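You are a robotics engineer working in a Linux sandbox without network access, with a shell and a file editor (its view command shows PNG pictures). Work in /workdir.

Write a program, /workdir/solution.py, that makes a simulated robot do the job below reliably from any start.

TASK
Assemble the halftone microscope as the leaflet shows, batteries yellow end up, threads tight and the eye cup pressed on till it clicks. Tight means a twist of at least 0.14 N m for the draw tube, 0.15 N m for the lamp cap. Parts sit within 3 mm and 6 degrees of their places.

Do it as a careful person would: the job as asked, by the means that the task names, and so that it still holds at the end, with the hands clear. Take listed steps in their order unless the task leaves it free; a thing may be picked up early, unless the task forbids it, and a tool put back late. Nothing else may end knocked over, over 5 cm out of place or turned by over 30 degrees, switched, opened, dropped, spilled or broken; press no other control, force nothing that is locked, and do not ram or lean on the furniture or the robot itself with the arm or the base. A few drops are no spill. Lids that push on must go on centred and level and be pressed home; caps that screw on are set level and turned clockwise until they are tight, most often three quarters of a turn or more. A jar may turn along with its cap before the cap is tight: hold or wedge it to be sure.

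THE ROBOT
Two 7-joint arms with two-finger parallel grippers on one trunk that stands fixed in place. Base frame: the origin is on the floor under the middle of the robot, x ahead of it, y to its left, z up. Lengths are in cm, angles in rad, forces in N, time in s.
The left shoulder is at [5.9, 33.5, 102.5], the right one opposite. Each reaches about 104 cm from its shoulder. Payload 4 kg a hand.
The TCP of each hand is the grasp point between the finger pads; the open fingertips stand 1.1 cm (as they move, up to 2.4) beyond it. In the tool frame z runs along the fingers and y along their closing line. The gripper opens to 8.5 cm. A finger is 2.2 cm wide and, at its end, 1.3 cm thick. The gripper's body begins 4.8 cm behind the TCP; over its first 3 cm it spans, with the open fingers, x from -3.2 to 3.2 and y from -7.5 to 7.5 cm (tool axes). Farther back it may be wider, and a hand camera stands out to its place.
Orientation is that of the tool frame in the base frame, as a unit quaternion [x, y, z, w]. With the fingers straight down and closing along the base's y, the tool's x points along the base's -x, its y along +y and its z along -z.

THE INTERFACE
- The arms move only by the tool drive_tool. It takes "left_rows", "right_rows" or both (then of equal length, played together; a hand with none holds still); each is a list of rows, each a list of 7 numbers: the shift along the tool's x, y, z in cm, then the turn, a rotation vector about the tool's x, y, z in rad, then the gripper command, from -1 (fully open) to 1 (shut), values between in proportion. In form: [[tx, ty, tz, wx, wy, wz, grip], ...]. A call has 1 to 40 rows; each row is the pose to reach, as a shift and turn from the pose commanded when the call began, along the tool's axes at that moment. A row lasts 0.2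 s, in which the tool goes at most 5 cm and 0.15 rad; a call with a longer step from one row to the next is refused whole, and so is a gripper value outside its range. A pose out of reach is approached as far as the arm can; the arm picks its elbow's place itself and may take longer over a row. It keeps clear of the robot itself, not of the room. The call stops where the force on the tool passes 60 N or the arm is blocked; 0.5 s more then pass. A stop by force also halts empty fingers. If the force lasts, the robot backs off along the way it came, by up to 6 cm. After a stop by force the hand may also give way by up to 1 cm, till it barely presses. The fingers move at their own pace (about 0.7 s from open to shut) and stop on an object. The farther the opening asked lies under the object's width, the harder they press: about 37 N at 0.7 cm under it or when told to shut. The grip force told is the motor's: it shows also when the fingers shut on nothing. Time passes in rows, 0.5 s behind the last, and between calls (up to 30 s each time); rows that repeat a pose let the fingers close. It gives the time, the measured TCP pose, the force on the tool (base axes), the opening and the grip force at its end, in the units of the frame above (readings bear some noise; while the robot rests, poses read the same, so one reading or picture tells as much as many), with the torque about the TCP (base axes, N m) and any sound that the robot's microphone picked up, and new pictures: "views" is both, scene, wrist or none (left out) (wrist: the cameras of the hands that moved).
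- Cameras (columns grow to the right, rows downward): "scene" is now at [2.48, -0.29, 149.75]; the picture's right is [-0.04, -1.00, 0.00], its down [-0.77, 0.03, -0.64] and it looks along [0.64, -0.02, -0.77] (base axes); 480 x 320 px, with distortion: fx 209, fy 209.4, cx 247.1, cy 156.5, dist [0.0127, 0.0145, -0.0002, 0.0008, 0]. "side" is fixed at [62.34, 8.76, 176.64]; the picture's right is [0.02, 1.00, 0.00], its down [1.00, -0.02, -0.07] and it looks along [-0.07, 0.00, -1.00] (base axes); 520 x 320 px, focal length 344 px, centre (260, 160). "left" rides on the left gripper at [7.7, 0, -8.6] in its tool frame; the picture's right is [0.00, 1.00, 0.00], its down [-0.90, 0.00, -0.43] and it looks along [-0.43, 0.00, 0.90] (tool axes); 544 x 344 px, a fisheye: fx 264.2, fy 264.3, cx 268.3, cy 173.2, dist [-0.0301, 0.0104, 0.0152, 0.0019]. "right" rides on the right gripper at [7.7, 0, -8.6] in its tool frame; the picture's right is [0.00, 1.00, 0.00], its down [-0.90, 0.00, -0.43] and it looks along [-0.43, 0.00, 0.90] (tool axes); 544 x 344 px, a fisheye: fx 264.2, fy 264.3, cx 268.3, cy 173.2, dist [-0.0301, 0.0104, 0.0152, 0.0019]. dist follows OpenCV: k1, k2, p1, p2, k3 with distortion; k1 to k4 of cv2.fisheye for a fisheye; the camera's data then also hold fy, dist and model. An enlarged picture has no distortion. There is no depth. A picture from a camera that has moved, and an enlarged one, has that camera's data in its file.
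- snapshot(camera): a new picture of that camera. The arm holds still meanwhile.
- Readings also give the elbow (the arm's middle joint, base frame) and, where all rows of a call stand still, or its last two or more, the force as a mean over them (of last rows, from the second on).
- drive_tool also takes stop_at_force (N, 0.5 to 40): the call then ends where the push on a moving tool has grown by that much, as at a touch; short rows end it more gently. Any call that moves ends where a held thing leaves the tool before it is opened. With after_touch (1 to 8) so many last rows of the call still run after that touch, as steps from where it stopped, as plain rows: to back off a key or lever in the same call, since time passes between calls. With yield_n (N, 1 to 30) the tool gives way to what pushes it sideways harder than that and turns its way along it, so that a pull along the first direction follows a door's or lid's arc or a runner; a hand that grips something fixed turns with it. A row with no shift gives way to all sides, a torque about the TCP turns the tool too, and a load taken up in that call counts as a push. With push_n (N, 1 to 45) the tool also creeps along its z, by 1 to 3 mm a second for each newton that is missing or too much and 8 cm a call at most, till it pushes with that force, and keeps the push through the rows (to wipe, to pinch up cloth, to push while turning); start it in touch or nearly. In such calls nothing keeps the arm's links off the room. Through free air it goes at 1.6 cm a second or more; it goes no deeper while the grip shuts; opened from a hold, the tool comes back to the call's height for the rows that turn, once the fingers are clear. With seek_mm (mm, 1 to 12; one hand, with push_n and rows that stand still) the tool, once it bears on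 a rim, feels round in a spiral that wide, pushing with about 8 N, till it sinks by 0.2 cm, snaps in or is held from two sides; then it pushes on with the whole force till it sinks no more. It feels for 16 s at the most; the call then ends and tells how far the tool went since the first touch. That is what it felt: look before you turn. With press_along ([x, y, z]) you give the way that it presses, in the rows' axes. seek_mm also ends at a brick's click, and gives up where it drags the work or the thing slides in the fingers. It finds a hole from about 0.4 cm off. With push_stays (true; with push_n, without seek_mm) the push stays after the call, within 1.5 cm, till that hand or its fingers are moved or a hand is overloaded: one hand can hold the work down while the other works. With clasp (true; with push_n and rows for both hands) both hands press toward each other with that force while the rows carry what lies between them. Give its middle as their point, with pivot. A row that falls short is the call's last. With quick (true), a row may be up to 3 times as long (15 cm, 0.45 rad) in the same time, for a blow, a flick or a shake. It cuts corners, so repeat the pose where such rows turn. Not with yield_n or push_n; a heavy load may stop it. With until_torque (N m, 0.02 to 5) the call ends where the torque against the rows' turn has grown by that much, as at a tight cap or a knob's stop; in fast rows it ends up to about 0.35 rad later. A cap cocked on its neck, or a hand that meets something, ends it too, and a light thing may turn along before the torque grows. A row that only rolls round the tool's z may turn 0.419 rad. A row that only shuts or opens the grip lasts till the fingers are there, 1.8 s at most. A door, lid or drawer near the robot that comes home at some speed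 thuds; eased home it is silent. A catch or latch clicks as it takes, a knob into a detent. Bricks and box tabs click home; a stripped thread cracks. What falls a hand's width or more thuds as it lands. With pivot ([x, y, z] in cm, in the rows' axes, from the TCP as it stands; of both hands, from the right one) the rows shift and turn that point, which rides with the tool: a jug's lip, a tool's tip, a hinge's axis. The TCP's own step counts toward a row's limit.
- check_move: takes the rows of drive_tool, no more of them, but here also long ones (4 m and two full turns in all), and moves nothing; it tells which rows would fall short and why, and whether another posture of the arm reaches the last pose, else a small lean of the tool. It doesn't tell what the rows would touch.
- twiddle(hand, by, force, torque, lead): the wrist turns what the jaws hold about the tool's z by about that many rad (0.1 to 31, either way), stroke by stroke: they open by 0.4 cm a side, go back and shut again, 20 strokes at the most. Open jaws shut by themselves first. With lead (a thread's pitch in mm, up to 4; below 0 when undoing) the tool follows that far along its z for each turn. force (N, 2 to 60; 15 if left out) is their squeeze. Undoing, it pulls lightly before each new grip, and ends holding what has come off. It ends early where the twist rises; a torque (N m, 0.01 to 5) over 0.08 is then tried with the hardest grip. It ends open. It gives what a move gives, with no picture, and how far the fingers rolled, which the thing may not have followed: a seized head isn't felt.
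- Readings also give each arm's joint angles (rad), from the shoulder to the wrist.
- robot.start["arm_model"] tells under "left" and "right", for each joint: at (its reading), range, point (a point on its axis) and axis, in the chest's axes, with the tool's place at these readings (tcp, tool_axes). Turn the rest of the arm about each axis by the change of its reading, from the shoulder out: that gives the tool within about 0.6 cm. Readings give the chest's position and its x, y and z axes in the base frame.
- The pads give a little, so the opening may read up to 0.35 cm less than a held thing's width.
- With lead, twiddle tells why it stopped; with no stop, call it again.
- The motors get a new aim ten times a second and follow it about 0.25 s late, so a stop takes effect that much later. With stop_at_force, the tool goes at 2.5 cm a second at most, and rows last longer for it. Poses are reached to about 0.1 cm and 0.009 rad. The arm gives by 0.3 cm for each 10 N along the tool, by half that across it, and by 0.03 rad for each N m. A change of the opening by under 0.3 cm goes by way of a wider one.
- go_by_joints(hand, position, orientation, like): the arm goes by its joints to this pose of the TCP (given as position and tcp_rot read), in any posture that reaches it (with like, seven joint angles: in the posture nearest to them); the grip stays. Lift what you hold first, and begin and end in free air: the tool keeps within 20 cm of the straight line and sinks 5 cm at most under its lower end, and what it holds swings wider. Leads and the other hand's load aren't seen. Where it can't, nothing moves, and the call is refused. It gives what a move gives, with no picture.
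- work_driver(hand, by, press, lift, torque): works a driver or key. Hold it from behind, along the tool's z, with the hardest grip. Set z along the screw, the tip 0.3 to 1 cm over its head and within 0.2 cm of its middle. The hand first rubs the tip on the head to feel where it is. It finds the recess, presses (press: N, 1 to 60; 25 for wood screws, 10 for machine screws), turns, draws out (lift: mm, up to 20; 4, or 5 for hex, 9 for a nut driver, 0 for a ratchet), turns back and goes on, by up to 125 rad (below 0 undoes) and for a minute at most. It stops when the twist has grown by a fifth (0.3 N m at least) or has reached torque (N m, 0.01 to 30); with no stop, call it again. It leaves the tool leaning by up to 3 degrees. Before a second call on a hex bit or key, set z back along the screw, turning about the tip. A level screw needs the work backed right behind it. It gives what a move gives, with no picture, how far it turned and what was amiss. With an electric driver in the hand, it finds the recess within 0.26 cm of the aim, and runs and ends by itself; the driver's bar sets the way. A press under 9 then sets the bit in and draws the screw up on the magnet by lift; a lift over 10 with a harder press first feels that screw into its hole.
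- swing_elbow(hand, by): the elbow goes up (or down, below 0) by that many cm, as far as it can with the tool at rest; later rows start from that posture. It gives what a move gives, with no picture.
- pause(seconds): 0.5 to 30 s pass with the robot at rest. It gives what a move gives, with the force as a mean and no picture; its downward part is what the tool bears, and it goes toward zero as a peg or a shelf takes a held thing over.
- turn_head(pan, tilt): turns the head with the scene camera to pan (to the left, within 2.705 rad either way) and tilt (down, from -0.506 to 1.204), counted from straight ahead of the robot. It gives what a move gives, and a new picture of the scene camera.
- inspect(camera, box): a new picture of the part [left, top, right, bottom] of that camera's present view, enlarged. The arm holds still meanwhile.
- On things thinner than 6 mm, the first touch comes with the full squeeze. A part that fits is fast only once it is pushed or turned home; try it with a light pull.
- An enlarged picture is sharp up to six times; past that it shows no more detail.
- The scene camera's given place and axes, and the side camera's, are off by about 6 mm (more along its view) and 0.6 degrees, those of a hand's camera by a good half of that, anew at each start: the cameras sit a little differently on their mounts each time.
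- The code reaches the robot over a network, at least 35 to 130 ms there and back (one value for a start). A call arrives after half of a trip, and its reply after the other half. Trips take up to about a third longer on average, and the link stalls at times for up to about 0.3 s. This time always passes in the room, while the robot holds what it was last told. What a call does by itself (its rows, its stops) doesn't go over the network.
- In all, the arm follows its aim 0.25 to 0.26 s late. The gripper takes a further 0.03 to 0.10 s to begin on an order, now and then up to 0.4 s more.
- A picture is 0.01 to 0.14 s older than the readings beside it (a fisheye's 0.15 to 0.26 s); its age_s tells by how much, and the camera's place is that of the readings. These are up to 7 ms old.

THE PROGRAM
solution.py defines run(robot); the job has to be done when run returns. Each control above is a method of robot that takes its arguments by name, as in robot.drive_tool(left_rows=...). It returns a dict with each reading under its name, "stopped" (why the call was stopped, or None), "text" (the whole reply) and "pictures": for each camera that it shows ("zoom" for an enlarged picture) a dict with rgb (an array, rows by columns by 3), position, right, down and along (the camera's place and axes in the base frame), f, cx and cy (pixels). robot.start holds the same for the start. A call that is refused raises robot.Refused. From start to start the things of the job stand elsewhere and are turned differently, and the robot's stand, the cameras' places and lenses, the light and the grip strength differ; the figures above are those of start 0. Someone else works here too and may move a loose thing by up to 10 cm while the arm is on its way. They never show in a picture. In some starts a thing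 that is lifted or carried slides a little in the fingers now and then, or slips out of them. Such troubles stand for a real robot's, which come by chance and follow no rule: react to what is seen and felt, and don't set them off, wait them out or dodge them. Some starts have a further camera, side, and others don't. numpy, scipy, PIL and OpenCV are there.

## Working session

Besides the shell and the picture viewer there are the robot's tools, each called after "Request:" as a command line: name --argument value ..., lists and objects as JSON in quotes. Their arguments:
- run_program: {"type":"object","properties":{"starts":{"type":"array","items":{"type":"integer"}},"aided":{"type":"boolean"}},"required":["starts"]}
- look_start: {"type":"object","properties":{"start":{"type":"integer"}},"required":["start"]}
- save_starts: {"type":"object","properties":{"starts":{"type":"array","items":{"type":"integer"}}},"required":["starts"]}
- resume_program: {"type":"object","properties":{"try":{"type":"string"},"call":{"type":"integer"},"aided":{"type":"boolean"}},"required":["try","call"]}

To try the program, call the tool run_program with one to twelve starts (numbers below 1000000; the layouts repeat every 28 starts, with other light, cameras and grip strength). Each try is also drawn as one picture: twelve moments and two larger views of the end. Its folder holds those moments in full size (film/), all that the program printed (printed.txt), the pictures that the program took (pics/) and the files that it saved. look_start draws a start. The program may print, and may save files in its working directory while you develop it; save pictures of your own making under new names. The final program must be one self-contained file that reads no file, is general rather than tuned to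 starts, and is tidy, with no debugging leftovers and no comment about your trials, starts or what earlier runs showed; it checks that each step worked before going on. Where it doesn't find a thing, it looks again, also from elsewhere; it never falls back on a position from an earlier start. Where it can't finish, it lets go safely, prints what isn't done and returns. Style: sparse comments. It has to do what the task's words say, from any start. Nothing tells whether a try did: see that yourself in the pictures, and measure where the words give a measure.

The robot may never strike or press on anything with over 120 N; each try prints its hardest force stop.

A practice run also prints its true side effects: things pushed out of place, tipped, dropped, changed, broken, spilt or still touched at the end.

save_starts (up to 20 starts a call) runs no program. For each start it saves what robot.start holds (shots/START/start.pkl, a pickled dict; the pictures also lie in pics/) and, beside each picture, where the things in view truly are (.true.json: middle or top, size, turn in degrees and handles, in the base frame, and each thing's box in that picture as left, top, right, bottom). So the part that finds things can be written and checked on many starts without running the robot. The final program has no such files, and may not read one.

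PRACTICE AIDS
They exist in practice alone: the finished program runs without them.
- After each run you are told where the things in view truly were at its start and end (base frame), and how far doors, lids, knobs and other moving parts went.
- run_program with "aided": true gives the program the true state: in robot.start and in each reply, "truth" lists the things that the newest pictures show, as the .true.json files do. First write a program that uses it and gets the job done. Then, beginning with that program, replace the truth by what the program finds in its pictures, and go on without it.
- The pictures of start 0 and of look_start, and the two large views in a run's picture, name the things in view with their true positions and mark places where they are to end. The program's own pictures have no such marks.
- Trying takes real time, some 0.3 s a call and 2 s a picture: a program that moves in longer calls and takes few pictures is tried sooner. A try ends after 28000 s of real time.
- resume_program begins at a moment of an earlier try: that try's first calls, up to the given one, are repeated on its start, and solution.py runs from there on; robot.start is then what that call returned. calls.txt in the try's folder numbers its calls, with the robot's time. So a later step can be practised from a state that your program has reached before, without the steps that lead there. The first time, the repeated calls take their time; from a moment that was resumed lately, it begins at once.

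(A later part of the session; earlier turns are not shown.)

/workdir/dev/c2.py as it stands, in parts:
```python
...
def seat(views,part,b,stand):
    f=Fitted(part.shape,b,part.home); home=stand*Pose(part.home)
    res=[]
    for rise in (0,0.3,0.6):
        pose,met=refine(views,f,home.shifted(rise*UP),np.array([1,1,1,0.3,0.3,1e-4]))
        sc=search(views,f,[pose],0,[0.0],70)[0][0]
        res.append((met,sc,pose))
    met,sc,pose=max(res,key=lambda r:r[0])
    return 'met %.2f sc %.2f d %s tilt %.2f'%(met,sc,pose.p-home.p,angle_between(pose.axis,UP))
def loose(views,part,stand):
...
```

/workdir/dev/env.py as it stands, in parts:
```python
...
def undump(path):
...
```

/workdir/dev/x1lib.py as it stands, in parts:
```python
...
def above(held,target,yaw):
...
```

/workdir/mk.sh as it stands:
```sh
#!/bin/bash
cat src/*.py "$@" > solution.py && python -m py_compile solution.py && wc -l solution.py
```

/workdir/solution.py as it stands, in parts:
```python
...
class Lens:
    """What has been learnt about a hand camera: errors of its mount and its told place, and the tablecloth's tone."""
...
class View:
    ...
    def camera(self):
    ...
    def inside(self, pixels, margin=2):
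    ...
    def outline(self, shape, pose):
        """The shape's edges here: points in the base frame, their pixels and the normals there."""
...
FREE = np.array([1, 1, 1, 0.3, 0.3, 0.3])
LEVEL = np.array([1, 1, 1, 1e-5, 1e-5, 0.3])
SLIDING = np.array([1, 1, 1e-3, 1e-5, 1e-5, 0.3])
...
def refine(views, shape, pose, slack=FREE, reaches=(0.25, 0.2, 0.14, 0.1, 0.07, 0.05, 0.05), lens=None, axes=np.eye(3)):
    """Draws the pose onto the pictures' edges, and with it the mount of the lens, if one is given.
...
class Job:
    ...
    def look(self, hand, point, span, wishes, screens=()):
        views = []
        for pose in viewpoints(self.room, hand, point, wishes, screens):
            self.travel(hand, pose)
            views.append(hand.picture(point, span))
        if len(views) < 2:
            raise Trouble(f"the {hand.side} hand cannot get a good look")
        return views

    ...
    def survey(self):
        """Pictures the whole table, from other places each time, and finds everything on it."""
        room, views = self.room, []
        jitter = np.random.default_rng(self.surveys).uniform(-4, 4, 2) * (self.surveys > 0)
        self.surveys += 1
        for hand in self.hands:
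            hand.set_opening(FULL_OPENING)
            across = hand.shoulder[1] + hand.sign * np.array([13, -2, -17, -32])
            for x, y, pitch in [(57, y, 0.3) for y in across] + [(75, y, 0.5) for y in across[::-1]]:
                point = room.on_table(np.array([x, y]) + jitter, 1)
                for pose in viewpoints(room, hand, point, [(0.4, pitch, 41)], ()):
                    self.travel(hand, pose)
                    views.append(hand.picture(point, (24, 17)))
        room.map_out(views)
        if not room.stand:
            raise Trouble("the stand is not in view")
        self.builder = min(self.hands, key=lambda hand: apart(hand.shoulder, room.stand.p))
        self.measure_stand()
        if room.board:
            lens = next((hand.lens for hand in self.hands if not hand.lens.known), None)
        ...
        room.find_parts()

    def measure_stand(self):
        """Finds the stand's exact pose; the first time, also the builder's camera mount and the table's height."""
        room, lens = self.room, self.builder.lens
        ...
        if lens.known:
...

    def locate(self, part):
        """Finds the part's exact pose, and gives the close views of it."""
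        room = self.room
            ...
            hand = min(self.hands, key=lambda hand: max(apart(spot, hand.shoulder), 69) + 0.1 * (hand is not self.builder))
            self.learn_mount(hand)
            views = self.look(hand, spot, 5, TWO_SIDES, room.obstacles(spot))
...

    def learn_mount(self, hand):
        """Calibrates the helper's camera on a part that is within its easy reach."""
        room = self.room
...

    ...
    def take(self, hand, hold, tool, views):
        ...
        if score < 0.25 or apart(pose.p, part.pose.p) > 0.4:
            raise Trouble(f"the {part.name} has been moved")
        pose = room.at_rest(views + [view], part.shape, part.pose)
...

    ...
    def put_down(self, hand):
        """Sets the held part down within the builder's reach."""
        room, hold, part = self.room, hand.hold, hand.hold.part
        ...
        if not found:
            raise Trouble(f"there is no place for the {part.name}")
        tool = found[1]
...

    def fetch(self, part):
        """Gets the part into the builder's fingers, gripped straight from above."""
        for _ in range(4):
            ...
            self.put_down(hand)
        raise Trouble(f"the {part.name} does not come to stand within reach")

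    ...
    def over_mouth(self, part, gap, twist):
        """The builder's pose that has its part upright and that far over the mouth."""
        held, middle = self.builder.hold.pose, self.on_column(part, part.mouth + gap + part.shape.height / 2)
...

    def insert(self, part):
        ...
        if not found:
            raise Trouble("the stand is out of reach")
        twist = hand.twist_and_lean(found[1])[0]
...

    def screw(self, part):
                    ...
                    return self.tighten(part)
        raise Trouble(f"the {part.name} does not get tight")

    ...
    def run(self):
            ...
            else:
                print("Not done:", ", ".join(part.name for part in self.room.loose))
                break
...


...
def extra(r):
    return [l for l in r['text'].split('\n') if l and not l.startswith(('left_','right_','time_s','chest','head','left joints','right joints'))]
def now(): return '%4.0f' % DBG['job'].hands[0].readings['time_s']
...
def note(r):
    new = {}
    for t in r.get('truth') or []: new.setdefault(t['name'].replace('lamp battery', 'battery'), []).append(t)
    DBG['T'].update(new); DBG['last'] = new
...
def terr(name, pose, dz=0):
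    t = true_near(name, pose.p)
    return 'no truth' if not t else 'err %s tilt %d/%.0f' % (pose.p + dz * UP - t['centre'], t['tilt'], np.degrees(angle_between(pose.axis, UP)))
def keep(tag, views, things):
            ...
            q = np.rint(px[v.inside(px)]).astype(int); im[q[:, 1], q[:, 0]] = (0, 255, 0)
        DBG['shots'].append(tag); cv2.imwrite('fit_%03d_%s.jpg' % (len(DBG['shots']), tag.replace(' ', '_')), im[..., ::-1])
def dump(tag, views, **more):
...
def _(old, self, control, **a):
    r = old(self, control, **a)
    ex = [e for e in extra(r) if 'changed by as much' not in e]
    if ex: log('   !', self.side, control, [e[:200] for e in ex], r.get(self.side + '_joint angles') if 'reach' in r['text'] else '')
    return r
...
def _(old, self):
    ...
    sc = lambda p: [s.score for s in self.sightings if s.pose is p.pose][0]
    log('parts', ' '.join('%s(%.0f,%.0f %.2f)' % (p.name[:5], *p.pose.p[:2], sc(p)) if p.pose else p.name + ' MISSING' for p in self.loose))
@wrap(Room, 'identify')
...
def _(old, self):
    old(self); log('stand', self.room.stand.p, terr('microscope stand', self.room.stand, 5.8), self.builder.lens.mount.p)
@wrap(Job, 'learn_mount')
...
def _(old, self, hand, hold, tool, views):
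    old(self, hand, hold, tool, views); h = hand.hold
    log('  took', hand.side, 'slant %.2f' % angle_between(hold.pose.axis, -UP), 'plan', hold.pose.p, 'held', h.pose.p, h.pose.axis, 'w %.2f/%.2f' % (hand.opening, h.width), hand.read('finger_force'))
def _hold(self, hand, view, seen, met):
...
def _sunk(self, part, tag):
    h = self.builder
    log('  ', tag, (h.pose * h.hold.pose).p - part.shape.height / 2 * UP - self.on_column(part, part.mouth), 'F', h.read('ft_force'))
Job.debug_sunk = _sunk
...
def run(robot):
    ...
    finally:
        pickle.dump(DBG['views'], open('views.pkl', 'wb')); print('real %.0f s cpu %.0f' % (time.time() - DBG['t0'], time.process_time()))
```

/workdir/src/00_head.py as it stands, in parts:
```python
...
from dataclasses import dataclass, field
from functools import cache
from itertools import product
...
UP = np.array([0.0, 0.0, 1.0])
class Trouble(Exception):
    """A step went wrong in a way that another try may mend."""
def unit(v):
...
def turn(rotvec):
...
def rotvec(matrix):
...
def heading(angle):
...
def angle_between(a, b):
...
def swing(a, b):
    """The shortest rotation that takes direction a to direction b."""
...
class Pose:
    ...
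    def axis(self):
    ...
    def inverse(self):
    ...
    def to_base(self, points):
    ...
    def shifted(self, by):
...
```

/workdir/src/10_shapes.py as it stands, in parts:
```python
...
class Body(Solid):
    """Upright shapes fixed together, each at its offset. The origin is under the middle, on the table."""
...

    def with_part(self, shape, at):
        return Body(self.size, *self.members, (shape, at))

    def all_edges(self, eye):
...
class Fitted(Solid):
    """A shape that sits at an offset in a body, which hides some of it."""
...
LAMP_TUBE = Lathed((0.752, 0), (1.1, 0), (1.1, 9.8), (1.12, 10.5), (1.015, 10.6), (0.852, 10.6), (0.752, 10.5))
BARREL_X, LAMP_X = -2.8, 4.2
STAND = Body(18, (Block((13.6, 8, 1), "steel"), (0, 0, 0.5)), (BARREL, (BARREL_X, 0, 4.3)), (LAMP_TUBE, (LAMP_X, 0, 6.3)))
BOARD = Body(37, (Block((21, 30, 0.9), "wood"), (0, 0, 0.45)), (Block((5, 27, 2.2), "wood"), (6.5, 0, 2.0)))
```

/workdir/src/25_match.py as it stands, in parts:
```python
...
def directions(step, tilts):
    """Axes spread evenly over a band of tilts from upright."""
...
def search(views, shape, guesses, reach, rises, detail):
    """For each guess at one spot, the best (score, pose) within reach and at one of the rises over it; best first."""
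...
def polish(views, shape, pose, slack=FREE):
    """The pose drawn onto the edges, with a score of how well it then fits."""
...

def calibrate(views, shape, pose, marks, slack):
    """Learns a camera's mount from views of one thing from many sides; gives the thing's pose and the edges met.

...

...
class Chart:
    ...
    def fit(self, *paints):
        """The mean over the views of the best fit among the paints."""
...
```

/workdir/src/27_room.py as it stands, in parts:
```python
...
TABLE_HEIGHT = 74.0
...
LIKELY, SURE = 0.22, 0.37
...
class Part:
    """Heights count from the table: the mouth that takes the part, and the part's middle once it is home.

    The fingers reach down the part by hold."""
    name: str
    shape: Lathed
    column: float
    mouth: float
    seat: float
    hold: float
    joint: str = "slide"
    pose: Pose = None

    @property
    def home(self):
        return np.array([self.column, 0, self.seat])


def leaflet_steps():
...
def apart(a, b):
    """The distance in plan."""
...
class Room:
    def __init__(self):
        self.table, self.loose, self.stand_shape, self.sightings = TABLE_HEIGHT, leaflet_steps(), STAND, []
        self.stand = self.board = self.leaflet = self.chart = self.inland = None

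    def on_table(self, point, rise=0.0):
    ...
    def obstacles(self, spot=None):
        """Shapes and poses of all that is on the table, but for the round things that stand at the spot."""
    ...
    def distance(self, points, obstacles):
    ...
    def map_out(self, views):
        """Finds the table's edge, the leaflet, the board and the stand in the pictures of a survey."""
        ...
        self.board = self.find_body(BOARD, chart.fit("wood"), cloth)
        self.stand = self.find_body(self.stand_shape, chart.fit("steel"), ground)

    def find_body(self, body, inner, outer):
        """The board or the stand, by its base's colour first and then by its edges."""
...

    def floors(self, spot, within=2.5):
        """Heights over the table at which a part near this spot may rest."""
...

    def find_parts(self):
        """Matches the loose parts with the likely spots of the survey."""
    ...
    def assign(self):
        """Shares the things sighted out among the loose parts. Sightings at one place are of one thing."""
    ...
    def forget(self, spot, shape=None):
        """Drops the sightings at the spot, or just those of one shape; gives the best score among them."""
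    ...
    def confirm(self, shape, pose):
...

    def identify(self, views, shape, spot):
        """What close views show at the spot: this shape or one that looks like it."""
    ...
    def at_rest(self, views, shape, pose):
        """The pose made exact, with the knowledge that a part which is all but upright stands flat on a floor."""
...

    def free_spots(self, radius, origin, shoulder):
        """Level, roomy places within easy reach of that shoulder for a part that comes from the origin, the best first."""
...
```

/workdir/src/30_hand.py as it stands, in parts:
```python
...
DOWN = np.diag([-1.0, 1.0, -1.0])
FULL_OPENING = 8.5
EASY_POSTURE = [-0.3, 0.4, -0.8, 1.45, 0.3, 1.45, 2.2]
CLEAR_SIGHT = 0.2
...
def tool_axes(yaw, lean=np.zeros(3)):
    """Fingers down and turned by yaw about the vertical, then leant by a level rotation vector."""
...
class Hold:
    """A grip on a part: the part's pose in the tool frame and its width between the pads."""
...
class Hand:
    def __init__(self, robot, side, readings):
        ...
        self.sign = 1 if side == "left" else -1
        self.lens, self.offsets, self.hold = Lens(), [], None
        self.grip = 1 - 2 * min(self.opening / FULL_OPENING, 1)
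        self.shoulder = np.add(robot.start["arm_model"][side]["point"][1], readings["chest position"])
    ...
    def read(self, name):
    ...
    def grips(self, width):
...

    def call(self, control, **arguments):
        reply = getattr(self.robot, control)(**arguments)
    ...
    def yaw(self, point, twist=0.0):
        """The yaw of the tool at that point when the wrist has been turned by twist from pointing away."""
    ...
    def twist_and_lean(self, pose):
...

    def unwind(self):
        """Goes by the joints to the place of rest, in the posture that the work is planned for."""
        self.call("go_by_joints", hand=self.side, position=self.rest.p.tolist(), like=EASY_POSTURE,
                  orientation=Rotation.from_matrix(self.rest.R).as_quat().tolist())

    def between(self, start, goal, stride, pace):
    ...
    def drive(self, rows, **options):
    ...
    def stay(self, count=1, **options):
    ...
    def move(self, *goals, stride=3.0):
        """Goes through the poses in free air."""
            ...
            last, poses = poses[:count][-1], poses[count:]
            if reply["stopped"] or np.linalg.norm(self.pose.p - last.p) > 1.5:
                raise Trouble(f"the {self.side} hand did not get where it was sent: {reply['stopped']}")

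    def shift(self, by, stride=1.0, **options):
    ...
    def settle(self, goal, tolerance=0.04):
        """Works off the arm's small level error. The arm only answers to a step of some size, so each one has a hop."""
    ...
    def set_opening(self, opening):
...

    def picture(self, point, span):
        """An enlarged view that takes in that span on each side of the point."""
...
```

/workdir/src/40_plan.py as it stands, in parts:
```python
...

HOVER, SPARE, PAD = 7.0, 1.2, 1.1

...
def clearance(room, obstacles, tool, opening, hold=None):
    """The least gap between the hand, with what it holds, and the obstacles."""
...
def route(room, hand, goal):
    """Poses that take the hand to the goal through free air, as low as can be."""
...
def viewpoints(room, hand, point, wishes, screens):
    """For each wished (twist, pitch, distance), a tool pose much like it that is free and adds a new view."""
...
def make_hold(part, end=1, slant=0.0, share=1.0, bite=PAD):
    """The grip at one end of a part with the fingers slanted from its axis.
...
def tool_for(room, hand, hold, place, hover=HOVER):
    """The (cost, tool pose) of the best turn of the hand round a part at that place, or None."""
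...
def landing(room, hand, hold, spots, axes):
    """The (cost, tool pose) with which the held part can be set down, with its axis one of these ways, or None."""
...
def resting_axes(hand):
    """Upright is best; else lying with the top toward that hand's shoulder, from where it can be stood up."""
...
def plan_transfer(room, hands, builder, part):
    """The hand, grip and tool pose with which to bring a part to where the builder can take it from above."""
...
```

```bash
cd /workdir && cp -r src src_bak2 && python - <<'EOF'
import re
p='src/27_room.py'; s=open(p).read()
s=s.replace('''    The fingers reach down the part by hold."""
    name: str
    shape: Lathed
    column: float
    mouth: float
    seat: float
    hold: float
    joint: str = "slide"
    pose: Pose = None

    @property
    def home(self):
        return np.array([self.column, 0, self.seat])
''','''    The fingers reach down the part by hold. A part is fast once the hand has felt its joint being made."""
    name: str
    shape: Lathed
    column: float
    mouth: float
    seat: float
    hold: float
    joint: str = "slide"
    pose: Pose = None
    handled: bool = False
    fast: bool = False

    @property
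    def home(self):
        return np.array([self.column, 0, self.seat])

    @property
    def sunk(self):
        """How far the top lies under the mouth once the part is home."""
        return self.mouth - self.seat - self.shape.height / 2
''')
s=s.replace('''        self.table, self.loose, self.stand_shape, self.sightings = TABLE_HEIGHT, leaflet_steps(), STAND, []
        self.stand = self.board = self.leaflet = self.chart = self.inland = None
''','''        self.table, self.parts, self.sightings = TABLE_HEIGHT, leaflet_steps(), []
        self.loose, self.stand_shape = list(self.parts), STAND
        self.stand = self.board = self.leaflet = self.chart = self.inland = None

    def set_done(self, part, done):
        self.loose = [other for other in self.parts if (not done if other is part else other in self.loose)]
        self.stand_shape = STAND.with_parts((other.shape, other.home) for other in self.parts if other not in self.loose)

    def on_column(self, part, height):
        return self.stand.to_base(np.array([part.column, 0, height]))
''')
s=s.replace('''    def floors(self, spot, within=2.5):''','''    def follow_stand(self, views, shape):
        """Brings the stand's pose up to date, if the views show it near its place; tells whether they do."""
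        fits = [refine(views, shape, self.stand, SLIDING)]
        if fits[0][1] < 0.45:
            guesses = [Pose(self.stand.p, turn(yaw * UP) @ self.stand.R) for yaw in np.arange(-0.15, 0.16, 0.03)]
            fits.append(refine(views, shape, search(views, shape, guesses, 2.0, [0.0], 180)[0][1], SLIDING))
        pose, met = max(fits, key=lambda fit: fit[1])
        if met > 0.3:
            self.stand = pose
        return met > 0.3

    def floors(self, spot, within=2.5):''')
s=s.replace('''    def free_spots(self''','''    def at_column(self, views, part):
        """The part's pose if the views show it in or on its mouth, else None."""
        shape, found = part.shape, []
        for at in part.home + np.outer(np.arange(0, part.sunk + shape.height, 0.4), UP):
            if part.sunk < 3 or at[2] + shape.height / 2 > part.mouth + 0.6:
                found.append(polish(views, Fitted(shape, self.stand_shape, at), self.stand * Pose(at)))
        perched = [Pose(self.on_column(part, part.mouth + shape.depth(axis)), swing(UP, axis)) for axis in directions(0.15, (0, 0.6))]
        found += [polish(views, shape, pose) for _, pose in search(views, shape, perched, 1.0, np.arange(-1.0, 0.3, 0.1), 48)[:4]]
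        score, pose = max(found, key=lambda hit: hit[0])
        return pose if score > SURE + 0.05 else None

    def is_home(self, part):
        """Judges by the pose last seen. A part deep in its tube may be out of sight; the parts over it vouch for it."""
        if not part.pose:
            return part.fast and part.sunk > 0
        off = part.pose.p - self.on_column(part, part.seat)
        if part.sunk > 0:
            return off[2] < part.sunk - 0.3 and np.hypot(*off[:2]) < 0.4
        return np.linalg.norm(off) < 0.22 and angle_between(part.pose.axis, UP) < 0.08 and (part.fast or part.joint != "thread")

    def free_spots(self''')
open(p,'w').write(s)
p='src/10_shapes.py'; s=open(p).read()
s=s.replace('''    def with_part(self, shape, at):
        return Body(self.size, *self.members, (shape, at))
''','''    def with_parts(self, members):
        return Body(self.size, *self.members, *members)
''')
open(p,'w').write(s)
p='src/25_match.py'; s=open(p).read()
s=s.replace('''def calibrate(views''','''def in_fingers(view, shape, pose):
    """The pose of a held part, which may have slid down or tipped between the pads, and the share of edges met."""
    hinge = view.tool.R[:, 1]
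    down = unit(hinge[2] * hinge - UP)
    axes = np.c_[np.cross(hinge, down), hinge, down]
    sliding, tipping = np.array([1e-3, 1e-3, 1, 1e-4, 1e-4, 1e-4]), np.array([1, 1e-3, 1, 1e-4, 0.3, 1e-4])
    slid = max((refine([view], shape, pose.shifted(slide * down), sliding, axes=axes) for slide in np.arange(0, 1.5, 0.2)),
               key=lambda fit: fit[1])
    starts = [Pose(view.tool.p + turn(tip * hinge) @ (pose.p - view.tool.p) + slide * down, turn(tip * hinge) @ pose.R)
              for tip in np.arange(-0.3, 0.31, 0.1) for slide in (0, 0.3, 0.6, 0.9)]
    tipped = max((refine([view], shape, start, tipping, axes=axes) for start in starts), key=lambda fit: fit[1])
    return tipped if tipped[1] > slid[1] + 0.12 else slid


def calibrate(views''')
open(p,'w').write(s)
EOF
cat > src/50_job.py <<'EOF'
# ---------------------------------------------------------------- the job

ALL_ROUND = (0.4, 0.8, 24), (0.4, 0.25, 17), (1.8, 0.5, 22), (3.1, 0.4, 24), (1.0, 0.3, 30), (4.6, 0.5, 20)
TWO_SIDES = (0.4, 0.55, 25), (1.5, 0.55, 25)
FROM_ABOVE = (0.4, 0.2, 20), (2.6, 0.2, 20)
ASLANT = (0.4, 0.75, 22), (1.8, 0.65, 22)
EASY_REACH, TIGHT, TRIES = 66.5, 0.2, 8


class Job:
    def __init__(self, robot):
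        readings = dict(robot.start)
        self.hands = [Hand(robot, side, readings) for side in ("left", "right")]
        self.mishaps = Trouble, robot.Refused, ValueError, cv2.error
        self.room, self.builder, self.surveys, self.mapped = Room(), None, 0, False

    def travel(self, hand, goal):
        for other in self.hands:
            if other is not hand:
                self.park(other)
        hand.move(*route(self.room, hand, goal))

    def park(self, hand):
        if np.linalg.norm(hand.pose.p - hand.rest.p) > 2:
            hand.move(*route(self.room, hand, hand.rest))

    def look(self, hand, point, span, wishes, screens=()):
        views = []
        for pose in viewpoints(self.room, hand, point, wishes, screens):
            self.travel(hand, pose)
            views.append(hand.picture(point, span))
        if len(views) < 2:
            raise Trouble(f"the {hand.side} hand cannot get a good look")
        return views

    def lose_track(self, what):
        self.mapped = False
        raise Trouble(f"the {what} is not where it was")

    # Finding things

    def survey(self):
        """Pictures the whole table, from other places each time, and finds everything on it."""
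        room, views = self.room, []
        jitter = np.random.default_rng(self.surveys).uniform(-4, 4, 2) * (self.surveys > 0)
        self.surveys += 1
        for hand in self.hands:
            hand.set_opening(FULL_OPENING)
            across = hand.shoulder[1] + hand.sign * np.array([13, -2, -17, -32])
            for x, y, pitch in [(57, y, 0.3) for y in across] + [(75, y, 0.5) for y in across[::-1]]:
                point = room.on_table(np.array([x, y]) + jitter, 1)
                for pose in viewpoints(room, hand, point, [(0.4, pitch, 41)], ()):
                    self.travel(hand, pose)
                    views.append(hand.picture(point, (24, 17)))
        room.map_out(views)
        self.builder = min(self.hands, key=lambda hand: apart(hand.shoulder, room.stand.p))
        self.measure_stand()
        if room.board:
            lens = next((hand.lens for hand in self.hands if not hand.lens.known), None)
            room.board, _ = refine([view for view in views if apart(view.camera.p, room.board.p) < 45], BOARD,
                                   Pose(room.on_table(room.board.p), room.board.R), SLIDING,
                                   (0.8, 0.6, 0.45, 0.3, 0.2, 0.15), lens)
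        room.find_parts()
        self.mapped = True

    def measure_stand(self):
        """Finds the stand's exact pose; the first time, also the builder's camera mount and the table's height."""
        room, lens = self.room, self.builder.lens
        middle = room.stand.to_base(np.array([(BARREL_X + LAMP_X) / 2, 0, 8.5]))
        if lens.known:
            if not room.follow_stand(self.look(self.builder, middle, 7, ALL_ROUND[::2]), room.stand_shape):
                self.lose_track("stand")
            return
        pose, met = calibrate(self.look(self.builder, middle, 6.5, ALL_ROUND), room.stand_shape, room.stand, STAND.members[1:], LEVEL)
        if met < 0.35:
            lens.mount = Pose(np.zeros(3))
            self.lose_track("stand")
        room.stand, room.table, lens.play = pose, pose.p[2], 0.08

    def locate(self, part):
        """Finds the part's exact pose, and gives the close views of it."""
        room = self.room
        for _ in range(4):
            if not part.pose:
                break
            spot = part.pose.p
            hand = min(self.hands, key=lambda hand: max(apart(spot, hand.shoulder), 69) + 0.1 * (hand is not self.builder))
            self.learn_mount(hand)
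            views = self.look(hand, spot, 5, TWO_SIDES, room.obstacles(spot))
            seen = room.identify(views, part.shape, spot)
            was_sure = room.forget(spot, part.shape) > SURE + 0.1
            if seen.score > SURE:
                pose = room.at_rest(views, seen.shape, seen.pose)
                room.confirm(seen.shape, pose)
                if seen.shape is part.shape:
                    part.pose = pose
                    return views
            elif was_sure:
                break
            room.assign()
        self.lose_track(part.name)

    def learn_mount(self, hand):
        """Calibrates the helper's camera on a part that is within its easy reach."""
        room = self.room
        if hand.lens.known:
            return
        part = min((part for part in room.loose if part.pose),
                   key=lambda part: apart(part.pose.p, hand.shoulder) + 8 * ("black" in part.shape.paints))
        views = self.look(hand, part.pose.p, 5, ALL_ROUND, room.obstacles(part.pose.p))
        seen = room.identify(views[::2], part.shape, part.pose.p)
        pose, _ = calibrate(views, seen.shape, seen.pose, [(seen.shape, np.zeros(3))], FREE)
        pose = room.at_rest(views, seen.shape, pose)
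        pose, met = refine(views, seen.shape, pose, SLIDING if abs(pose.axis[2]) > 0.999 else FREE, lens=hand.lens)
        if met < 0.4:
            hand.lens.mount = Pose(np.zeros(3))
            self.lose_track(part.name)
        hand.lens.play = 0.1

    def look_at_seat(self, part):
        """Sets the part's pose to what its column shows, or to None; gives the views."""
        room = self.room
        views = self.look(self.builder, room.on_column(part, max(part.seat, part.mouth - 1)), 5,
                          FROM_ABOVE if part.sunk > 0 else ASLANT)
        if not room.follow_stand(views, room.stand_shape.with_parts([(part.shape, part.home)])):
            self.measure_stand()
        part.pose = room.at_column(views, part)
        return views

    # Handling

    def close_on(self, hand, hold, tool):
        """Goes the last of the way to the tool pose with care, and shuts the fingers."""
        hand.shift(tool.p - hand.pose.p, 0.5, stop_at_force=5)
        if np.linalg.norm(tool.p - hand.pose.p) > 0.45:
            raise Trouble(f"the fingers met something on the way to the {hold.part.name}")
        hand.set_opening(0)
        if not hand.grips(hold.width):
            raise Trouble(f"the fingers missed the {hold.part.name}")

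    def grip(self, hand, hold, tool, views):
        room, part = self.room, hold.part
        self.learn_mount(hand)
        hand.set_opening(hold.width + SPARE)
        self.travel(hand, tool.shifted(-HOVER * tool.axis))
        view = hand.picture(part.pose.p, 4)
        score, pose = search([view], part.shape, [part.pose], 1.5, [0.0], 60)[0]
        if score < 0.25 or apart(pose.p, part.pose.p) > 0.4:
            raise Trouble(f"the {part.name} has been moved")
        pose = room.at_rest(views + [view], part.shape, part.pose)
        tilt = swing(part.pose.axis, pose.axis)
        tool = Pose(pose.p + tilt @ (tool.p - part.pose.p), tilt @ tool.R)
        hand.move(tool.shifted((1 - HOVER) * tool.axis))
        self.close_on(hand, hold, tool)
        held = hand.pose.inverse() * pose
        hand.hold = Hold(part, Pose(held.p * [1, 0, 1], swing(UP, held.axis * [1, 0, 1])), hold.width)
        room.forget(pose.p)
        part.pose = None

    def take(self, hand, hold, tool, views):
        self.grip(hand, hold, tool, views)
        hand.withdraw()

    def check_hold(self, hand):
        """Looks at how the part sits in the fingers now; tells whether that was plain to see."""
        hold = hand.hold
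        view = hand.picture((hand.pose * hold.pose).p, 3.5)
        hand.check_load()
        pose, met = in_fingers(view, hold.part.shape, view.tool * hold.pose)
        if met > 0.45:
            hold.pose = view.tool.inverse() * pose
        return met > 0.45

    def let_go(self, hand):
        hand.check_load()
        hand.hold.part.pose = hand.pose * hand.hold.pose
        hand.release()

    def put_down(self, hand):
        """Sets the held part down within the builder's reach."""
        room, hold, part = self.room, hand.hold, hand.hold.part
        spots = room.free_spots(part.shape.radius, (hand.pose * hold.pose).p, self.builder.shoulder)
        while found := next(filter(None, (landing(room, hand, hold, spots, axes) for axes in resting_axes(self.builder))), None):
            place = found[1] * hold.pose
            self.travel(hand, found[1].shifted(-HOVER * found[1].axis))
            self.check_hold(hand)
            tool = place * hold.pose.inverse()
            hand.move(tool.shifted((1 - HOVER) * tool.axis))
            if not hand.shift(tool.p + 0.8 * UP - hand.pose.p, 0.5, stop_at_force=3):
                hand.shift(-1.8 * UP, 0.2, stop_at_force=3)
            if np.linalg.norm(hand.pose.p - tool.p) < 0.7 or hand.pose.p[2] < tool.p[2]:
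                self.let_go(hand)
                return room.confirm(part.shape, part.pose)
            hand.withdraw()
            spots = [spot for spot in spots if apart(spot, place.p) > 4]
        raise Trouble(f"there is no place for the {part.name}")

    def fetch(self, part):
        """Gets the part into the builder's fingers, gripped straight from above."""
        for _ in range(4):
            views = self.locate(part)
            hold = make_hold(part)
            if pick := tool_for(self.room, self.builder, hold, part.pose):
                return self.take(self.builder, hold, pick[1], views)
            hand, hold, tool = plan_transfer(self.room, self.hands, self.builder, part)
            self.take(hand, hold, tool, views)
            self.put_down(hand)
        raise Trouble(f"the {part.name} does not come to stand within reach")

    def bring_stand_near(self):
        """Slides the stand a little toward the builder, by its lamp tube, if it is at the edge of the arm's reach."""
        room, hand = self.room, self.builder
        beyond = max(apart(room.on_column(part, 0), hand.shoulder) for part in room.loose) - EASY_REACH
        if beyond < 0.7:
            return
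        hold, way, tool = plan_pull(room, hand, beyond + PULL_EXTRA)
        hand.set_opening(hold.width + SPARE)
        self.travel(hand, tool.shifted(-HOVER * tool.axis))
        self.close_on(hand, hold, tool)
        start = hand.pose.p
        hand.shift(way, 0.3, stop_at_force=20)
        room.stand = room.stand.shifted((hand.pose.p - start) * [1, 1, 0])
        hand.release()
        self.measure_stand()

    # Assembling

    def over_mouth(self, part, gap, twist):
        """The builder's pose that has its part upright and that far over the mouth."""
        held, middle = self.builder.hold.pose, self.room.on_column(part, part.mouth + gap + part.shape.height / 2)
        axes = tool_axes(self.builder.yaw(middle, twist))
        axes = swing(axes @ held.axis, UP) @ axes
        return Pose(middle - axes @ held.p, axes)

    def depth(self, part):
        """How far the held part's lower end is under the mouth."""
        hand = self.builder
        hand.check_load()
        return self.room.table + part.mouth + part.shape.height / 2 - (hand.pose * hand.hold.pose).p[2]

    def insert(self, part):
        """Brings the held part to its mouth and makes the joint."""
        room, hand = self.room, self.builder
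        found = tool_for(room, hand, hand.hold, Pose(room.on_column(part, part.mouth + part.shape.height / 2)), 4)
        if not found:
            raise Trouble("the stand is out of reach")
        twist = hand.twist_and_lean(found[1])[0]
        self.travel(hand, self.over_mouth(part, 4, twist))
        part.handled = True
        view = hand.picture(room.stand.to_base(np.array([(BARREL_X + LAMP_X) / 2, 0, 8.0])), 7)
        if not room.follow_stand([view], room.stand_shape):
            self.measure_stand()
            self.travel(hand, self.over_mouth(part, 4, twist))
        if not self.check_hold(hand) or angle_between(hand.hold.pose.axis, -UP) > 0.2:
            raise Trouble(f"the {part.name} sits askew in the fingers")
        goal = self.over_mouth(part, 0.7, twist)
        hand.move(goal, stride=1.0)
        hand.settle(goal)
        self.make_joint(part)

    def make_joint(self, part):
        """Feels the held part into its mouth, presses or screws it home and lets go."""
        hand = self.builder
        way_in = min(part.sunk + part.shape.height, part.shape.height - part.hold)
        hand.shift((self.depth(part) - way_in - 0.3) * UP, 0.15, stop_at_force=3)
        self.debug_sunk(part, 'touch')
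        if part.joint != "slide" or self.depth(part) < 0.7 * way_in:
            reply = hand.stay(3, push_n=12 if part.joint == "click" else 8, seek_mm=3)
            self.debug_sunk(part, 'seek')
            if part.joint == "click" and "snap" not in reply["text"]:
                hand.stay(5, push_n=20)
                self.debug_sunk(part, 'hard')
        if part.joint == "thread":
            self.screw(part)
        elif self.depth(part) < 0.55 * way_in:
            raise Trouble(f"the {part.name} does not go in")
        part.fast = True
        self.let_go(hand)

    def screw(self, part):
        """Turns the part stroke by stroke until it is tight. From here on the stand bears it, not the hand."""
        hand, hold = self.builder, make_hold(part)
        middle, hand.hold = (hand.pose * hand.hold.pose).p, None
        height = middle[2] + hold.pose.p[2]
        for _ in range(9):
            self.regrip(hold, np.r_[middle[:2], height])
            rows = [[0, 0, 0, 0, 0, 0.2 * k, 1] for k in range(1, 9)]
            if any(hand.drive(rows, push_n=5, until_torque=0.14)["stopped"] for _ in range(3)):
                self.regrip(hold, np.r_[middle[:2], hand.pose.p[2]])
                if self.tighten():
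                    hand.hold = hold
                    return
            height = hand.pose.p[2]
        raise Trouble(f"the {part.name} does not get tight")

    def regrip(self, hold, point):
        """Opens the fingers, winds the wrist back for a new stroke and grips again."""
        hand = self.builder
        hand.set_opening(hold.width + SPARE)
        goal = Pose(point, tool_axes(hand.yaw(point, 3 + 2.55 * hand.sign)))
        hand.move(goal)
        hand.settle(goal)
        self.close_on(hand, hold, goal)

    def tighten(self):
        """Turns on in small steps; tells whether the twist has come to be well over what is asked."""
        hand, twists = self.builder, []
        for _ in range(40):
            hand.drive([[0, 0, 0, 0, 0, 0.025 * k, 1] for k in (1, 2)], push_n=5)
            twists.append(hand.read("torque")[2])
            if np.mean(twists[-5:]) > TIGHT and len(twists) >= 5 or twists[-1] > 1.5 * TIGHT:
                break
        self.debug_torque(twists)
        return np.mean(twists[-5:]) > 0.8 * TIGHT or twists[-1] > 1.5 * TIGHT

    def advance(self, part):
        """Takes the part one step on from wherever it is; tells whether it is seen to be home."""
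        room, hand = self.room, self.builder
        if part.handled:
            known, views = part.pose, self.look_at_seat(part)
            if room.is_home(part):
                return True
            part.fast = False
            if part.pose:
                return self.mend(part, views)
            part.handled, part.pose = False, known
        if not part.pose:
            self.survey()
        self.bring_stand_near()
        self.fetch(part)
        self.insert(part)
        return False

    def mend(self, part, views):
        """Takes hold again of a part that is at its mouth but not home."""
        room, hand, hold = self.room, self.builder, make_hold(part)
        on_neck = apart(part.pose.p, room.on_column(part, 0)) < 0.4 and angle_between(part.pose.axis, UP) < 0.15
        pick = tool_for(room, hand, hold, part.pose) or tool_for(room, hand, hold := make_hold(part, share=0.6), part.pose)
        if not pick:
            raise Trouble(f"the {part.name} is stuck out of the fingers' reach")
        self.grip(hand, hold, pick[1], views)
        if part.joint == "thread" and on_neck:
            self.make_joint(part)
        else:
            hand.withdraw()
            self.insert(part)

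    def recover(self):
        """Gets the hands empty, into free air and into their working posture."""
        room = self.room
        for hand in sorted(self.hands, key=lambda hand: -abs(hand.pose.p[1])):
            if hand.hold and hand.is_empty():
                hand.hold = None
            if not hand.hold and hand.grip == 1:
                hand.set_opening(hand.opening + SPARE)
            if clearance(room, room.obstacles(), hand.pose, hand.opening, hand.hold) < 2.5:
                hand.shift(-5 * hand.pose.axis, stop_at_force=10)
            if not hand.unwound:
                hand.unwind(room.table + 25)
            if hand.hold:
                self.put_down(hand)

    def install(self, part):
        self.room.set_done(part, False)
        for _ in range(TRIES):
            try:
                self.recover()
                if not self.mapped:
                    self.survey()
                if self.advance(part):
                    self.room.set_done(part, True)
                    return True
            except self.mishaps as mishap:
                print(f"{part.name}: {mishap}")
        return False

    def run(self):
        """Follows the leaflet. The eye cup, next to which the fingers work last, is checked again at the end."""
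        room = self.room
        if not all(self.install(part) for part in room.parts + [part for part in room.parts if part.joint == "click"]):
            print("Not done:", ", ".join(part.name for part in room.loose))
        for step in self.recover, *(partial(self.park, hand) for hand in self.hands):
            try:
                step()
            except self.mishaps as mishap:
                print("While clearing away:", mishap)


def run(robot):
    Job(robot).run()
EOF
python - <<'EOF'
p='/workdir/src/00_head.py'; s=open(p).read()
s=s.replace('from functools import cache','from functools import cache, partial'); open(p,'w').write(s)
p='/workdir/src/27_room.py'; s=open(p).read()
s=s.replace('''        self.stand = self.find_body(self.stand_shape, chart.fit("steel"), ground)
''','''        if not (stand := self.find_body(self.stand_shape, chart.fit("steel"), ground)):
            raise Trouble("the stand is not in view")
        self.stand = stand
''')
open(p,'w').write(s)
p='/workdir/src/30_hand.py'; s=open(p).read()
s=s.replace('''FULL_OPENING = 8.5
''','''FULL_OPENING, SPARE, HOVER = 8.5, 1.2, 7.0
''')
s=s.replace('''        self.lens, self.offsets, self.hold = Lens(), [], None
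''','''        self.lens, self.offsets, self.hold, self.unwound = Lens(), [], None, False
''')
s=s.replace('''    def call(self, control''','''    def is_empty(self):
        self.stay()
        return self.opening < 0.6

    def check_load(self):
        if self.is_empty():
            raise Trouble(f"the {self.hold.part.name} has left the fingers")

    def call(self, control''')
s=s.replace('''    def unwind(self):
        """Goes by the joints to the place of rest, in the posture that the work is planned for."""
        self.call("go_by_joints", hand=self.side, position=self.rest.p.tolist(), like=EASY_POSTURE,
                  orientation=Rotation.from_matrix(self.rest.R).as_quat().tolist())
''','''    def unwind(self, height):
        """Rises to that height and goes by the joints to the place of rest, in the posture that the work is planned for."""
        if self.pose.p[2] < height:
            self.shift((height - self.pose.p[2]) * UP, 2.0)
        self.call("go_by_joints", hand=self.side, position=self.rest.p.tolist(), like=EASY_POSTURE,
                  orientation=Rotation.from_matrix(self.rest.R).as_quat().tolist())
        self.unwound = True
''')
s=s.replace('''            if reply["stopped"] or np.linalg.norm(self.pose.p - last.p) > 1.5:
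                raise Trouble(f"the {self.side} hand did not get where it was sent: {reply['stopped']}")
''','''            if reply["stopped"]:
                raise Trouble(f"the {self.side} hand was stopped: {reply['stopped']}")
            if np.linalg.norm(self.pose.p - last.p) > 1.5 or np.linalg.norm(rotvec(self.pose.R.T @ last.R)) > 0.15:
                self.unwound = False
                raise Trouble(f"the {self.side} hand did not get where it was sent")
''')
s=s.replace('''    def picture(self''','''    def withdraw(self):
        self.move(self.pose.shifted(-HOVER * self.pose.axis), stride=1.5)

    def release(self):
        self.set_opening(self.opening + SPARE)
        self.hold = None
        self.withdraw()

    def picture(self''')
open(p,'w').write(s)
p='/workdir/src/40_plan.py'; s=open(p).read()
s=s.replace('HOVER, SPARE, PAD = 7.0, 1.2, 1.1','PAD = 1.1\nPULL_EXTRA = 0')
s=s.rstrip()+'''


def plan_pull(room, hand, distance):
    """The grip on the lamp tube, the shift and the tool pose with which to get the stand that much nearer the shoulder."""
    tube, base = Part("stand", LAMP_TUBE, LAMP_X, 0, STAND.members[2][1][2], 2.5), STAND.members[0][0]
    others = [(shape, pose) for shape, pose in room.obstacles() if apart(pose.p, room.stand.p) > LAMP_X + 0.1]
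    footprint = room.stand.to_base(base.lines[0] + UP)

    def merit(aside):
        shift = -distance / np.cos(aside) * heading(hand.yaw(room.stand.p) + aside)
        return min(room.distance(footprint + shift, others).min(), 0.5) - 0.1 * abs(aside), shift

    shift = max(map(merit, np.arange(-0.6, 0.61, 0.2)), key=lambda option: option[0])[1]
    for slant in (0, 0.15, 0.3, 0.45):
        hold = make_hold(tube, slant=slant)
        if pick := tool_for(room, hand, hold, room.stand * Pose(tube.home)):
            return hold, shift, pick[1]
    raise Trouble("the stand is out of reach")


'''
open(p,'w').write(s)
EOF
cat > dev/dbg.py <<'EOF'


import pickle, time, traceback
np.set_printoptions(precision=2, suppress=True, linewidth=250)
DBG = dict(T={}, t0=time.time(), shots=[], job=None, views=[], last={}, log=[], brief=[])
def extra(r):
    return [l for l in r['text'].split('\n') if l and not l.startswith(('left_','right_','time_s','chest','head','left joints','right joints'))]
def now(): return '%4.0f' % DBG['job'].hands[0].readings['time_s']
def log(*a): DBG['log'].append(' '.join(map(str, (now(), *a))))
def say(*a): log(*a); _print(DBG['log'][-1][:200])
_print = print
def print(*a): say('**', *a)
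def note(r):
    new = {}
    for t in r.get('truth') or []: new.setdefault(t['name'].replace('lamp battery', 'battery'), []).append(t)
    DBG['T'].update(new); DBG['last'] = new
def tname(part): return 'battery' if 'battery' in part.name else part.name
def true_near(name, p, last=True):
    ts = (DBG['last'] if last else DBG['T']).get(name, [])
    return min(ts, key=lambda t: np.linalg.norm(np.array(t['centre']) - p)) if ts else None
def terr(name, pose, dz=0):
    t = pose and true_near(name, pose.p)
    return 'no truth' if not t else 'err %s tilt %d/%.0f' % (pose.p + dz * UP - t['centre'], t['tilt'], np.degrees(angle_between(pose.axis, UP)))
def keep(tag, views, things):
    for v in views:
        im = (255 * (v.rgb / 255.) ** 0.7).astype(np.uint8)
        for sh, po in things:
            _, px, _ = v.outline(sh, po)
            q = np.rint(px[v.inside(px)]).astype(int); im[q[:, 1], q[:, 0]] = (0, 255, 0)
        DBG['shots'].append(tag); cv2.imwrite('fit_%03d_%s.jpg' % (len(DBG['shots']), tag.replace(' ', '_')), im[..., ::-1])
def dump(tag, views, **more):
    DBG['views'].append(dict(tag=tag, t=now(), truth=DBG['last'], views=[dict(jpg=cv2.imencode('.png', v.rgb)[1], told=(v.told.p, v.told.R), f=v.f, centre=v.centre,
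        mount=(v.lens.mount.p, v.lens.mount.R), offset=v.lens.offset, cloth=v.lens.cloth, play=v.lens.play, side='left' if v.lens is DBG['job'].hands[0].lens else 'right') for v in views], **more))
def wrap(cls, name):
    def deco(f):
        old = getattr(cls, name)
        setattr(cls, name, lambda self, *a, **k: f(old, self, *a, **k))
    return deco
def pp(pose): return pose and (pose.p, pose.R)
@wrap(Hand, 'call')
def _(old, self, control, **a):
    r = old(self, control, **a)
    ex = [e for e in extra(r) if 'changed by as much' not in e and 'torque grew' not in e]
    if ex: log('   !', self.side, control, [e[:300] for e in ex], r.get(self.side + '_joint angles') if 'reach' in r['text'] else '')
    return r
class Spy:
    def __init__(self, robot): self._r = robot
    def __getattr__(self, n): return getattr(self._r, n)
    def inspect(self, **a):
        r = self._r.inspect(**a); note(r); return r
@wrap(Room, 'map_out')
def _(old, self, views):
    dump('survey', views); old(self, views)
    log('map', len(views), 'stand', self.stand and self.stand.p, 'board', self.board and self.board.p, 'leaflet', self.leaflet and self.leaflet.p)
@wrap(Room, 'find_parts')
def _(old, self):
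    old(self)
    sc = lambda p: [s.score for s in self.sightings if s.pose is p.pose][0]
    log('parts', ' '.join('%s(%.0f,%.0f %.2f)' % (p.name[:5], *p.pose.p[:2], sc(p)) if p.pose else p.name + ' MISSING' for p in self.loose))
@wrap(Room, 'identify')
def _(old, self, views, shape, spot):
    s = old(self, views, shape, spot)
    if s.score < 0.45 or s.shape is not shape:
        say('identify', spot, '%.2f' % s.score, s.shape is shape); keep('identify', views, [(s.shape, s.pose)]); dump('identify', views, spot=spot)
    return s
@wrap(Room, 'follow_stand')
def _(old, self, views, shape):
    was = self.stand; ok = old(self, views, shape)
    if not ok or apart(was.p, self.stand.p) > 0.08: log('  stand', ok, self.stand.p - was.p, terr('microscope stand', self.stand, 5.8))
    if not ok: dump('stand', views, stand=pp(was), n=9 - len(self.loose))
    return ok
@wrap(Job, 'measure_stand')
def _(old, self):
    old(self); log('stand', self.room.stand.p, terr('microscope stand', self.room.stand, 5.8), self.builder.lens.mount.p)
@wrap(Job, 'learn_mount')
def _(old, self, hand):
    k = hand.lens.known; old(self, hand)
    if not k: log('mount', hand.side, hand.lens.mount.p, rotvec(hand.lens.mount.R) * 1000)
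@wrap(Job, 'locate')
def _(old, self, part):
    v = old(self, part); log(part.name, 'at', part.pose.p, terr(tname(part), part.pose)); return v
@wrap(Job, 'grip')
def _(old, self, hand, hold, tool, views):
    old(self, hand, hold, tool, views); h = hand.hold; DBG['force'] = hand.read('finger_force')
    log('  took', hand.side, 'slant %.2f' % angle_between(hold.pose.axis, -UP), 'off', h.pose.p - hold.pose.p, 'w %.2f/%.2f' % (hand.opening, h.width), hand.read('finger_force'))
_in_fingers = in_fingers
def in_fingers(view, shape, pose):
    seen, met = _in_fingers(view, shape, pose); hand = [h for h in DBG['job'].hands if h.lens is view.lens][0]
    d = view.tool.R.T @ (seen.p - pose.p)
    (say if np.linalg.norm(d) > 0.25 or met < 0.5 else log)('  hold', hand.hold.part.name, d, 'tip %.2f met %.2f' % (angle_between(seen.axis, pose.axis), met), terr(tname(hand.hold.part), seen))
    dump('hold', [view], part=hand.hold.part.name, held=pp(hand.hold.pose), tcp=pp(hand.pose), width=hand.opening)
    return seen, met
def _sunk(self, part, tag):
    h = self.builder
    log('  ', tag, (h.pose * h.hold.pose).p - part.shape.height / 2 * UP - self.room.on_column(part, part.mouth), 'F', h.read('ft_force'))
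Job.debug_sunk = _sunk
def _torque(self, twists):
    log('   twists', 'z %.2f' % self.builder.pose.p[2], ' '.join('%.0f' % (100 * t) for t in twists))
    DBG['brief'].append('%d:%.2f' % (len(twists), np.mean(twists[-5:])))
Job.debug_torque = _torque
@wrap(Job, 'look_at_seat')
def _(old, self, part):
    views = old(self, part); home = Pose(self.room.on_column(part, part.seat)); ok = self.room.is_home(part)
    (log if ok else say)('  seat', part.name, ok, part.pose and part.pose.p - home.p, part.pose and 'tilt %.2f' % angle_between(part.pose.axis, UP), 'home', terr(tname(part), home))
    dump('seat', views, part=part.name, stand=pp(self.room.stand), n=self.room.parts.index(part))
    return views
@wrap(Job, 'advance')
def _(old, self, part):
    try: return old(self, part)
    except Trouble: raise
    except Exception: log(traceback.format_exc()); raise
def run(robot):
    job = DBG['job'] = Job(Spy(robot)); note(robot.start)
    try: job.run()
    finally:
        say('end: loose %d, grip %s, twists %s, real %.0f s cpu %.0f' % (len(job.room.loose), DBG.get('force'), DBG['brief'], time.time() - DBG['t0'], time.process_time()))
        open('log.txt', 'w').write('\n'.join(DBG['log']) + '\n'); pickle.dump(DBG['views'], open('views.pkl', 'wb'))
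EOF
cat > dev/exp1.py <<'EOF'

PULL_EXTRA = 3.0
def _tighten(self):
    hand, twists = self.builder, []
    for _ in range(36):
        hand.drive([[0, 0, 0, 0, 0, 0.025 * k, 1] for k in (1, 2)], push_n=5)
        twists.append(hand.read("torque")[2])
        if sum(t > 0.33 for t in twists) >= 4: break
    self.debug_torque(twists)
    return np.mean(twists[-5:]) > 0.15
Job.tighten = _tighten
EOF
./mk.sh dev/dbg.py dev/exp1.py && python -m pyflakes solution.py 2>/dev/null | head; tail -5 src/30_hand.py | cat -A | tail -3
```

```text
1740 solution.py
    return Pose(point - axes @ (distance * sight + CAMERA.p), axes)$
$
$
```

```bash
cd /workdir && python - <<'EOF'
p='src/50_job.py'; s=open(p).read()
s=s.replace('''            room.assign()
        self.lose_track(part.name)
''','''            room.assign()
        part.disturbed = True
        self.lose_track(part.name)
''')
s=s.replace('part.handled = True','part.disturbed = True').replace('if part.handled:','if part.disturbed:')
s=s.replace('''            part.handled, part.pose = False, known
        if not part.pose:
            self.survey()
''','''            part.pose = known
''')
s=s.replace('''        middle, hand.hold = (hand.pose * hand.hold.pose).p, None
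        height = middle[2] + hold.pose.p[2]
''','''        part.pose, hand.hold = hand.pose * hand.hold.pose, None
        middle = part.pose.p
        height = middle[2] + hold.pose.p[2]
''')
open(p,'w').write(s)
p='src/27_room.py'; s=open(p).read()
s=s.replace('handled: bool','disturbed: bool').replace('off[2] < part.sunk - 0.3','off[2] < part.sunk + 0.4')
open(p,'w').write(s)
EOF
./mk.sh dev/dbg.py dev/exp1.py; cat > dev/c2.py <<'EOF'
exec(open('/workdir/dev/env.py').read())
import sys
_p=polish
for f in sys.argv[1:]:
    for e in undump('/workdir/runs/%s/views.pkl'%f):
        if e['tag']!='seat': continue
        n=e['n']; out=[]
        for k in (n,n+1):
            if k>8 or k>n and n==5: continue
            r=Room(); r.stand=Pose(*e['stand']); r.table=r.stand.p[2]
            for p in r.parts[:k]: r.set_done(p,True)
            part=r.parts[k]; S=[]; t=time.time()
            def polish(*a,**kw):
                x=_p(*a,**kw); S.append(x[0]); return x
            part.pose=r.at_column(e['views'],part); part.fast=k==n
            out.append('%s %.2f %s %s %.0fs'%(part.name[:7],max(S),r.is_home(part),part.pose and (part.pose.p-r.on_column(part,part.seat)).round(2),time.time()-t))
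        print(f,' | '.join(out),flush=True)
EOF
OMP_NUM_THREADS=1 python dev/c2.py 020_start0 > /tmp/a.txt & OMP_NUM_THREADS=1 python dev/c2.py 020_start1 020_start8 > /tmp/b.txt; wait; cat /tmp/a.txt /tmp/b.txt
```

```text
1740 solution.py
020_start0 objecti 0.74 True [ 0.01  0.06 -0.07] 2s | spacer  0.39 False None 2s
020_start0 spacer  0.60 True [ 0.02 -0.01 -0.04] 2s | scale r 0.27 False None 1s
020_start0 scale r 0.72 True [-0.04 -0.05 -0.  ] 1s | draw tu 0.12 False None 1s
020_start0 draw tu 0.62 True [-0.01  0.    0.09] 1s | eyepiec 0.15 False None 2s
020_start0 eyepiec 0.73 True [-0.01 -0.04 -0.04] 2s | eye cup 0.05 False None 2s
020_start0 eye cup 0.75 True [-0.06 -0.03 -0.02] 2s
020_start0 first b 0.38 True None 4s | second  0.37 False None 5s
020_start0 second  0.48 True [-0.05 -0.02  0.06] 6s | lamp ca 0.12 False None 2s
020_start0 lamp ca 0.66 True [ 0.04 -0.06  0.03] 1s
020_start1 objecti 0.67 True [-0.    0.06  0.1 ] 3s | spacer  0.37 False None 3s
020_start1 spacer  0.76 True [-0.01 -0.02  1.33] 1s | scale r 0.31 False None 1s
020_start1 scale r 0.70 False [-0.09  0.05  0.71] 1s | draw tu 0.12 False None 2s
020_start1 draw tu 0.59 True [-0.02 -0.01  0.05] 2s | eyepiec 0.15 False None 2s
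020_start1 eyepiec 0.76 True [ 0.01  0.02 -0.07] 2s | eye cup 0.05 False None 2s
020_start1 eye cup 0.72 True [-0.    0.01 -0.05] 2s
020_start1 first b 0.35 True None 4s | second  0.35 False None 5s
020_start1 second  0.50 True [ 0.09 -0.03  0.01] 6s | lamp ca 0.19 False None 2s
020_start1 lamp ca 0.62 True [0.04 0.02 0.05] 1s
020_start8 objecti 0.62 False [ 0.01 -0.08  3.48] 3s | spacer  0.30 False None 1s
020_start8 spacer  0.64 True [ 0.01 -0.02  0.02] 2s | scale r 0.28 False None 1s
020_start8 scale r 0.74 True [ 0.04  0.02 -0.02] 1s | draw tu 0.11 False None 2s
020_start8 draw tu 0.60 True [ 0.07 -0.17  0.02] 2s | eyepiec 0.15 False None 2s
020_start8 eyepiec 0.70 False [ 0.09 -0.21 -0.06] 2s | eye cup 0.05 False None 1s
020_start8 eye cup 0.74 False [-0.13  0.2   0.27] 1s
020_start8 first b 0.36 True None 4s | second  0.36 False None 4s
020_start8 second  0.57 True [ 0.09 -0.02  0.  ] 5s | lamp ca 0.15 False None 1s
020_start8 lamp ca 0.60 True [0.01 0.04 0.01] 1s
```

```bash
cd /workdir && sed -i 's/return pose if score > SURE + 0.05 else None/return pose if score > (0.4 if part.fast else 0.5) else None/' src/27_room.py && ./mk.sh dev/dbg.py dev/exp1.py
```

```text
1740 solution.py
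```

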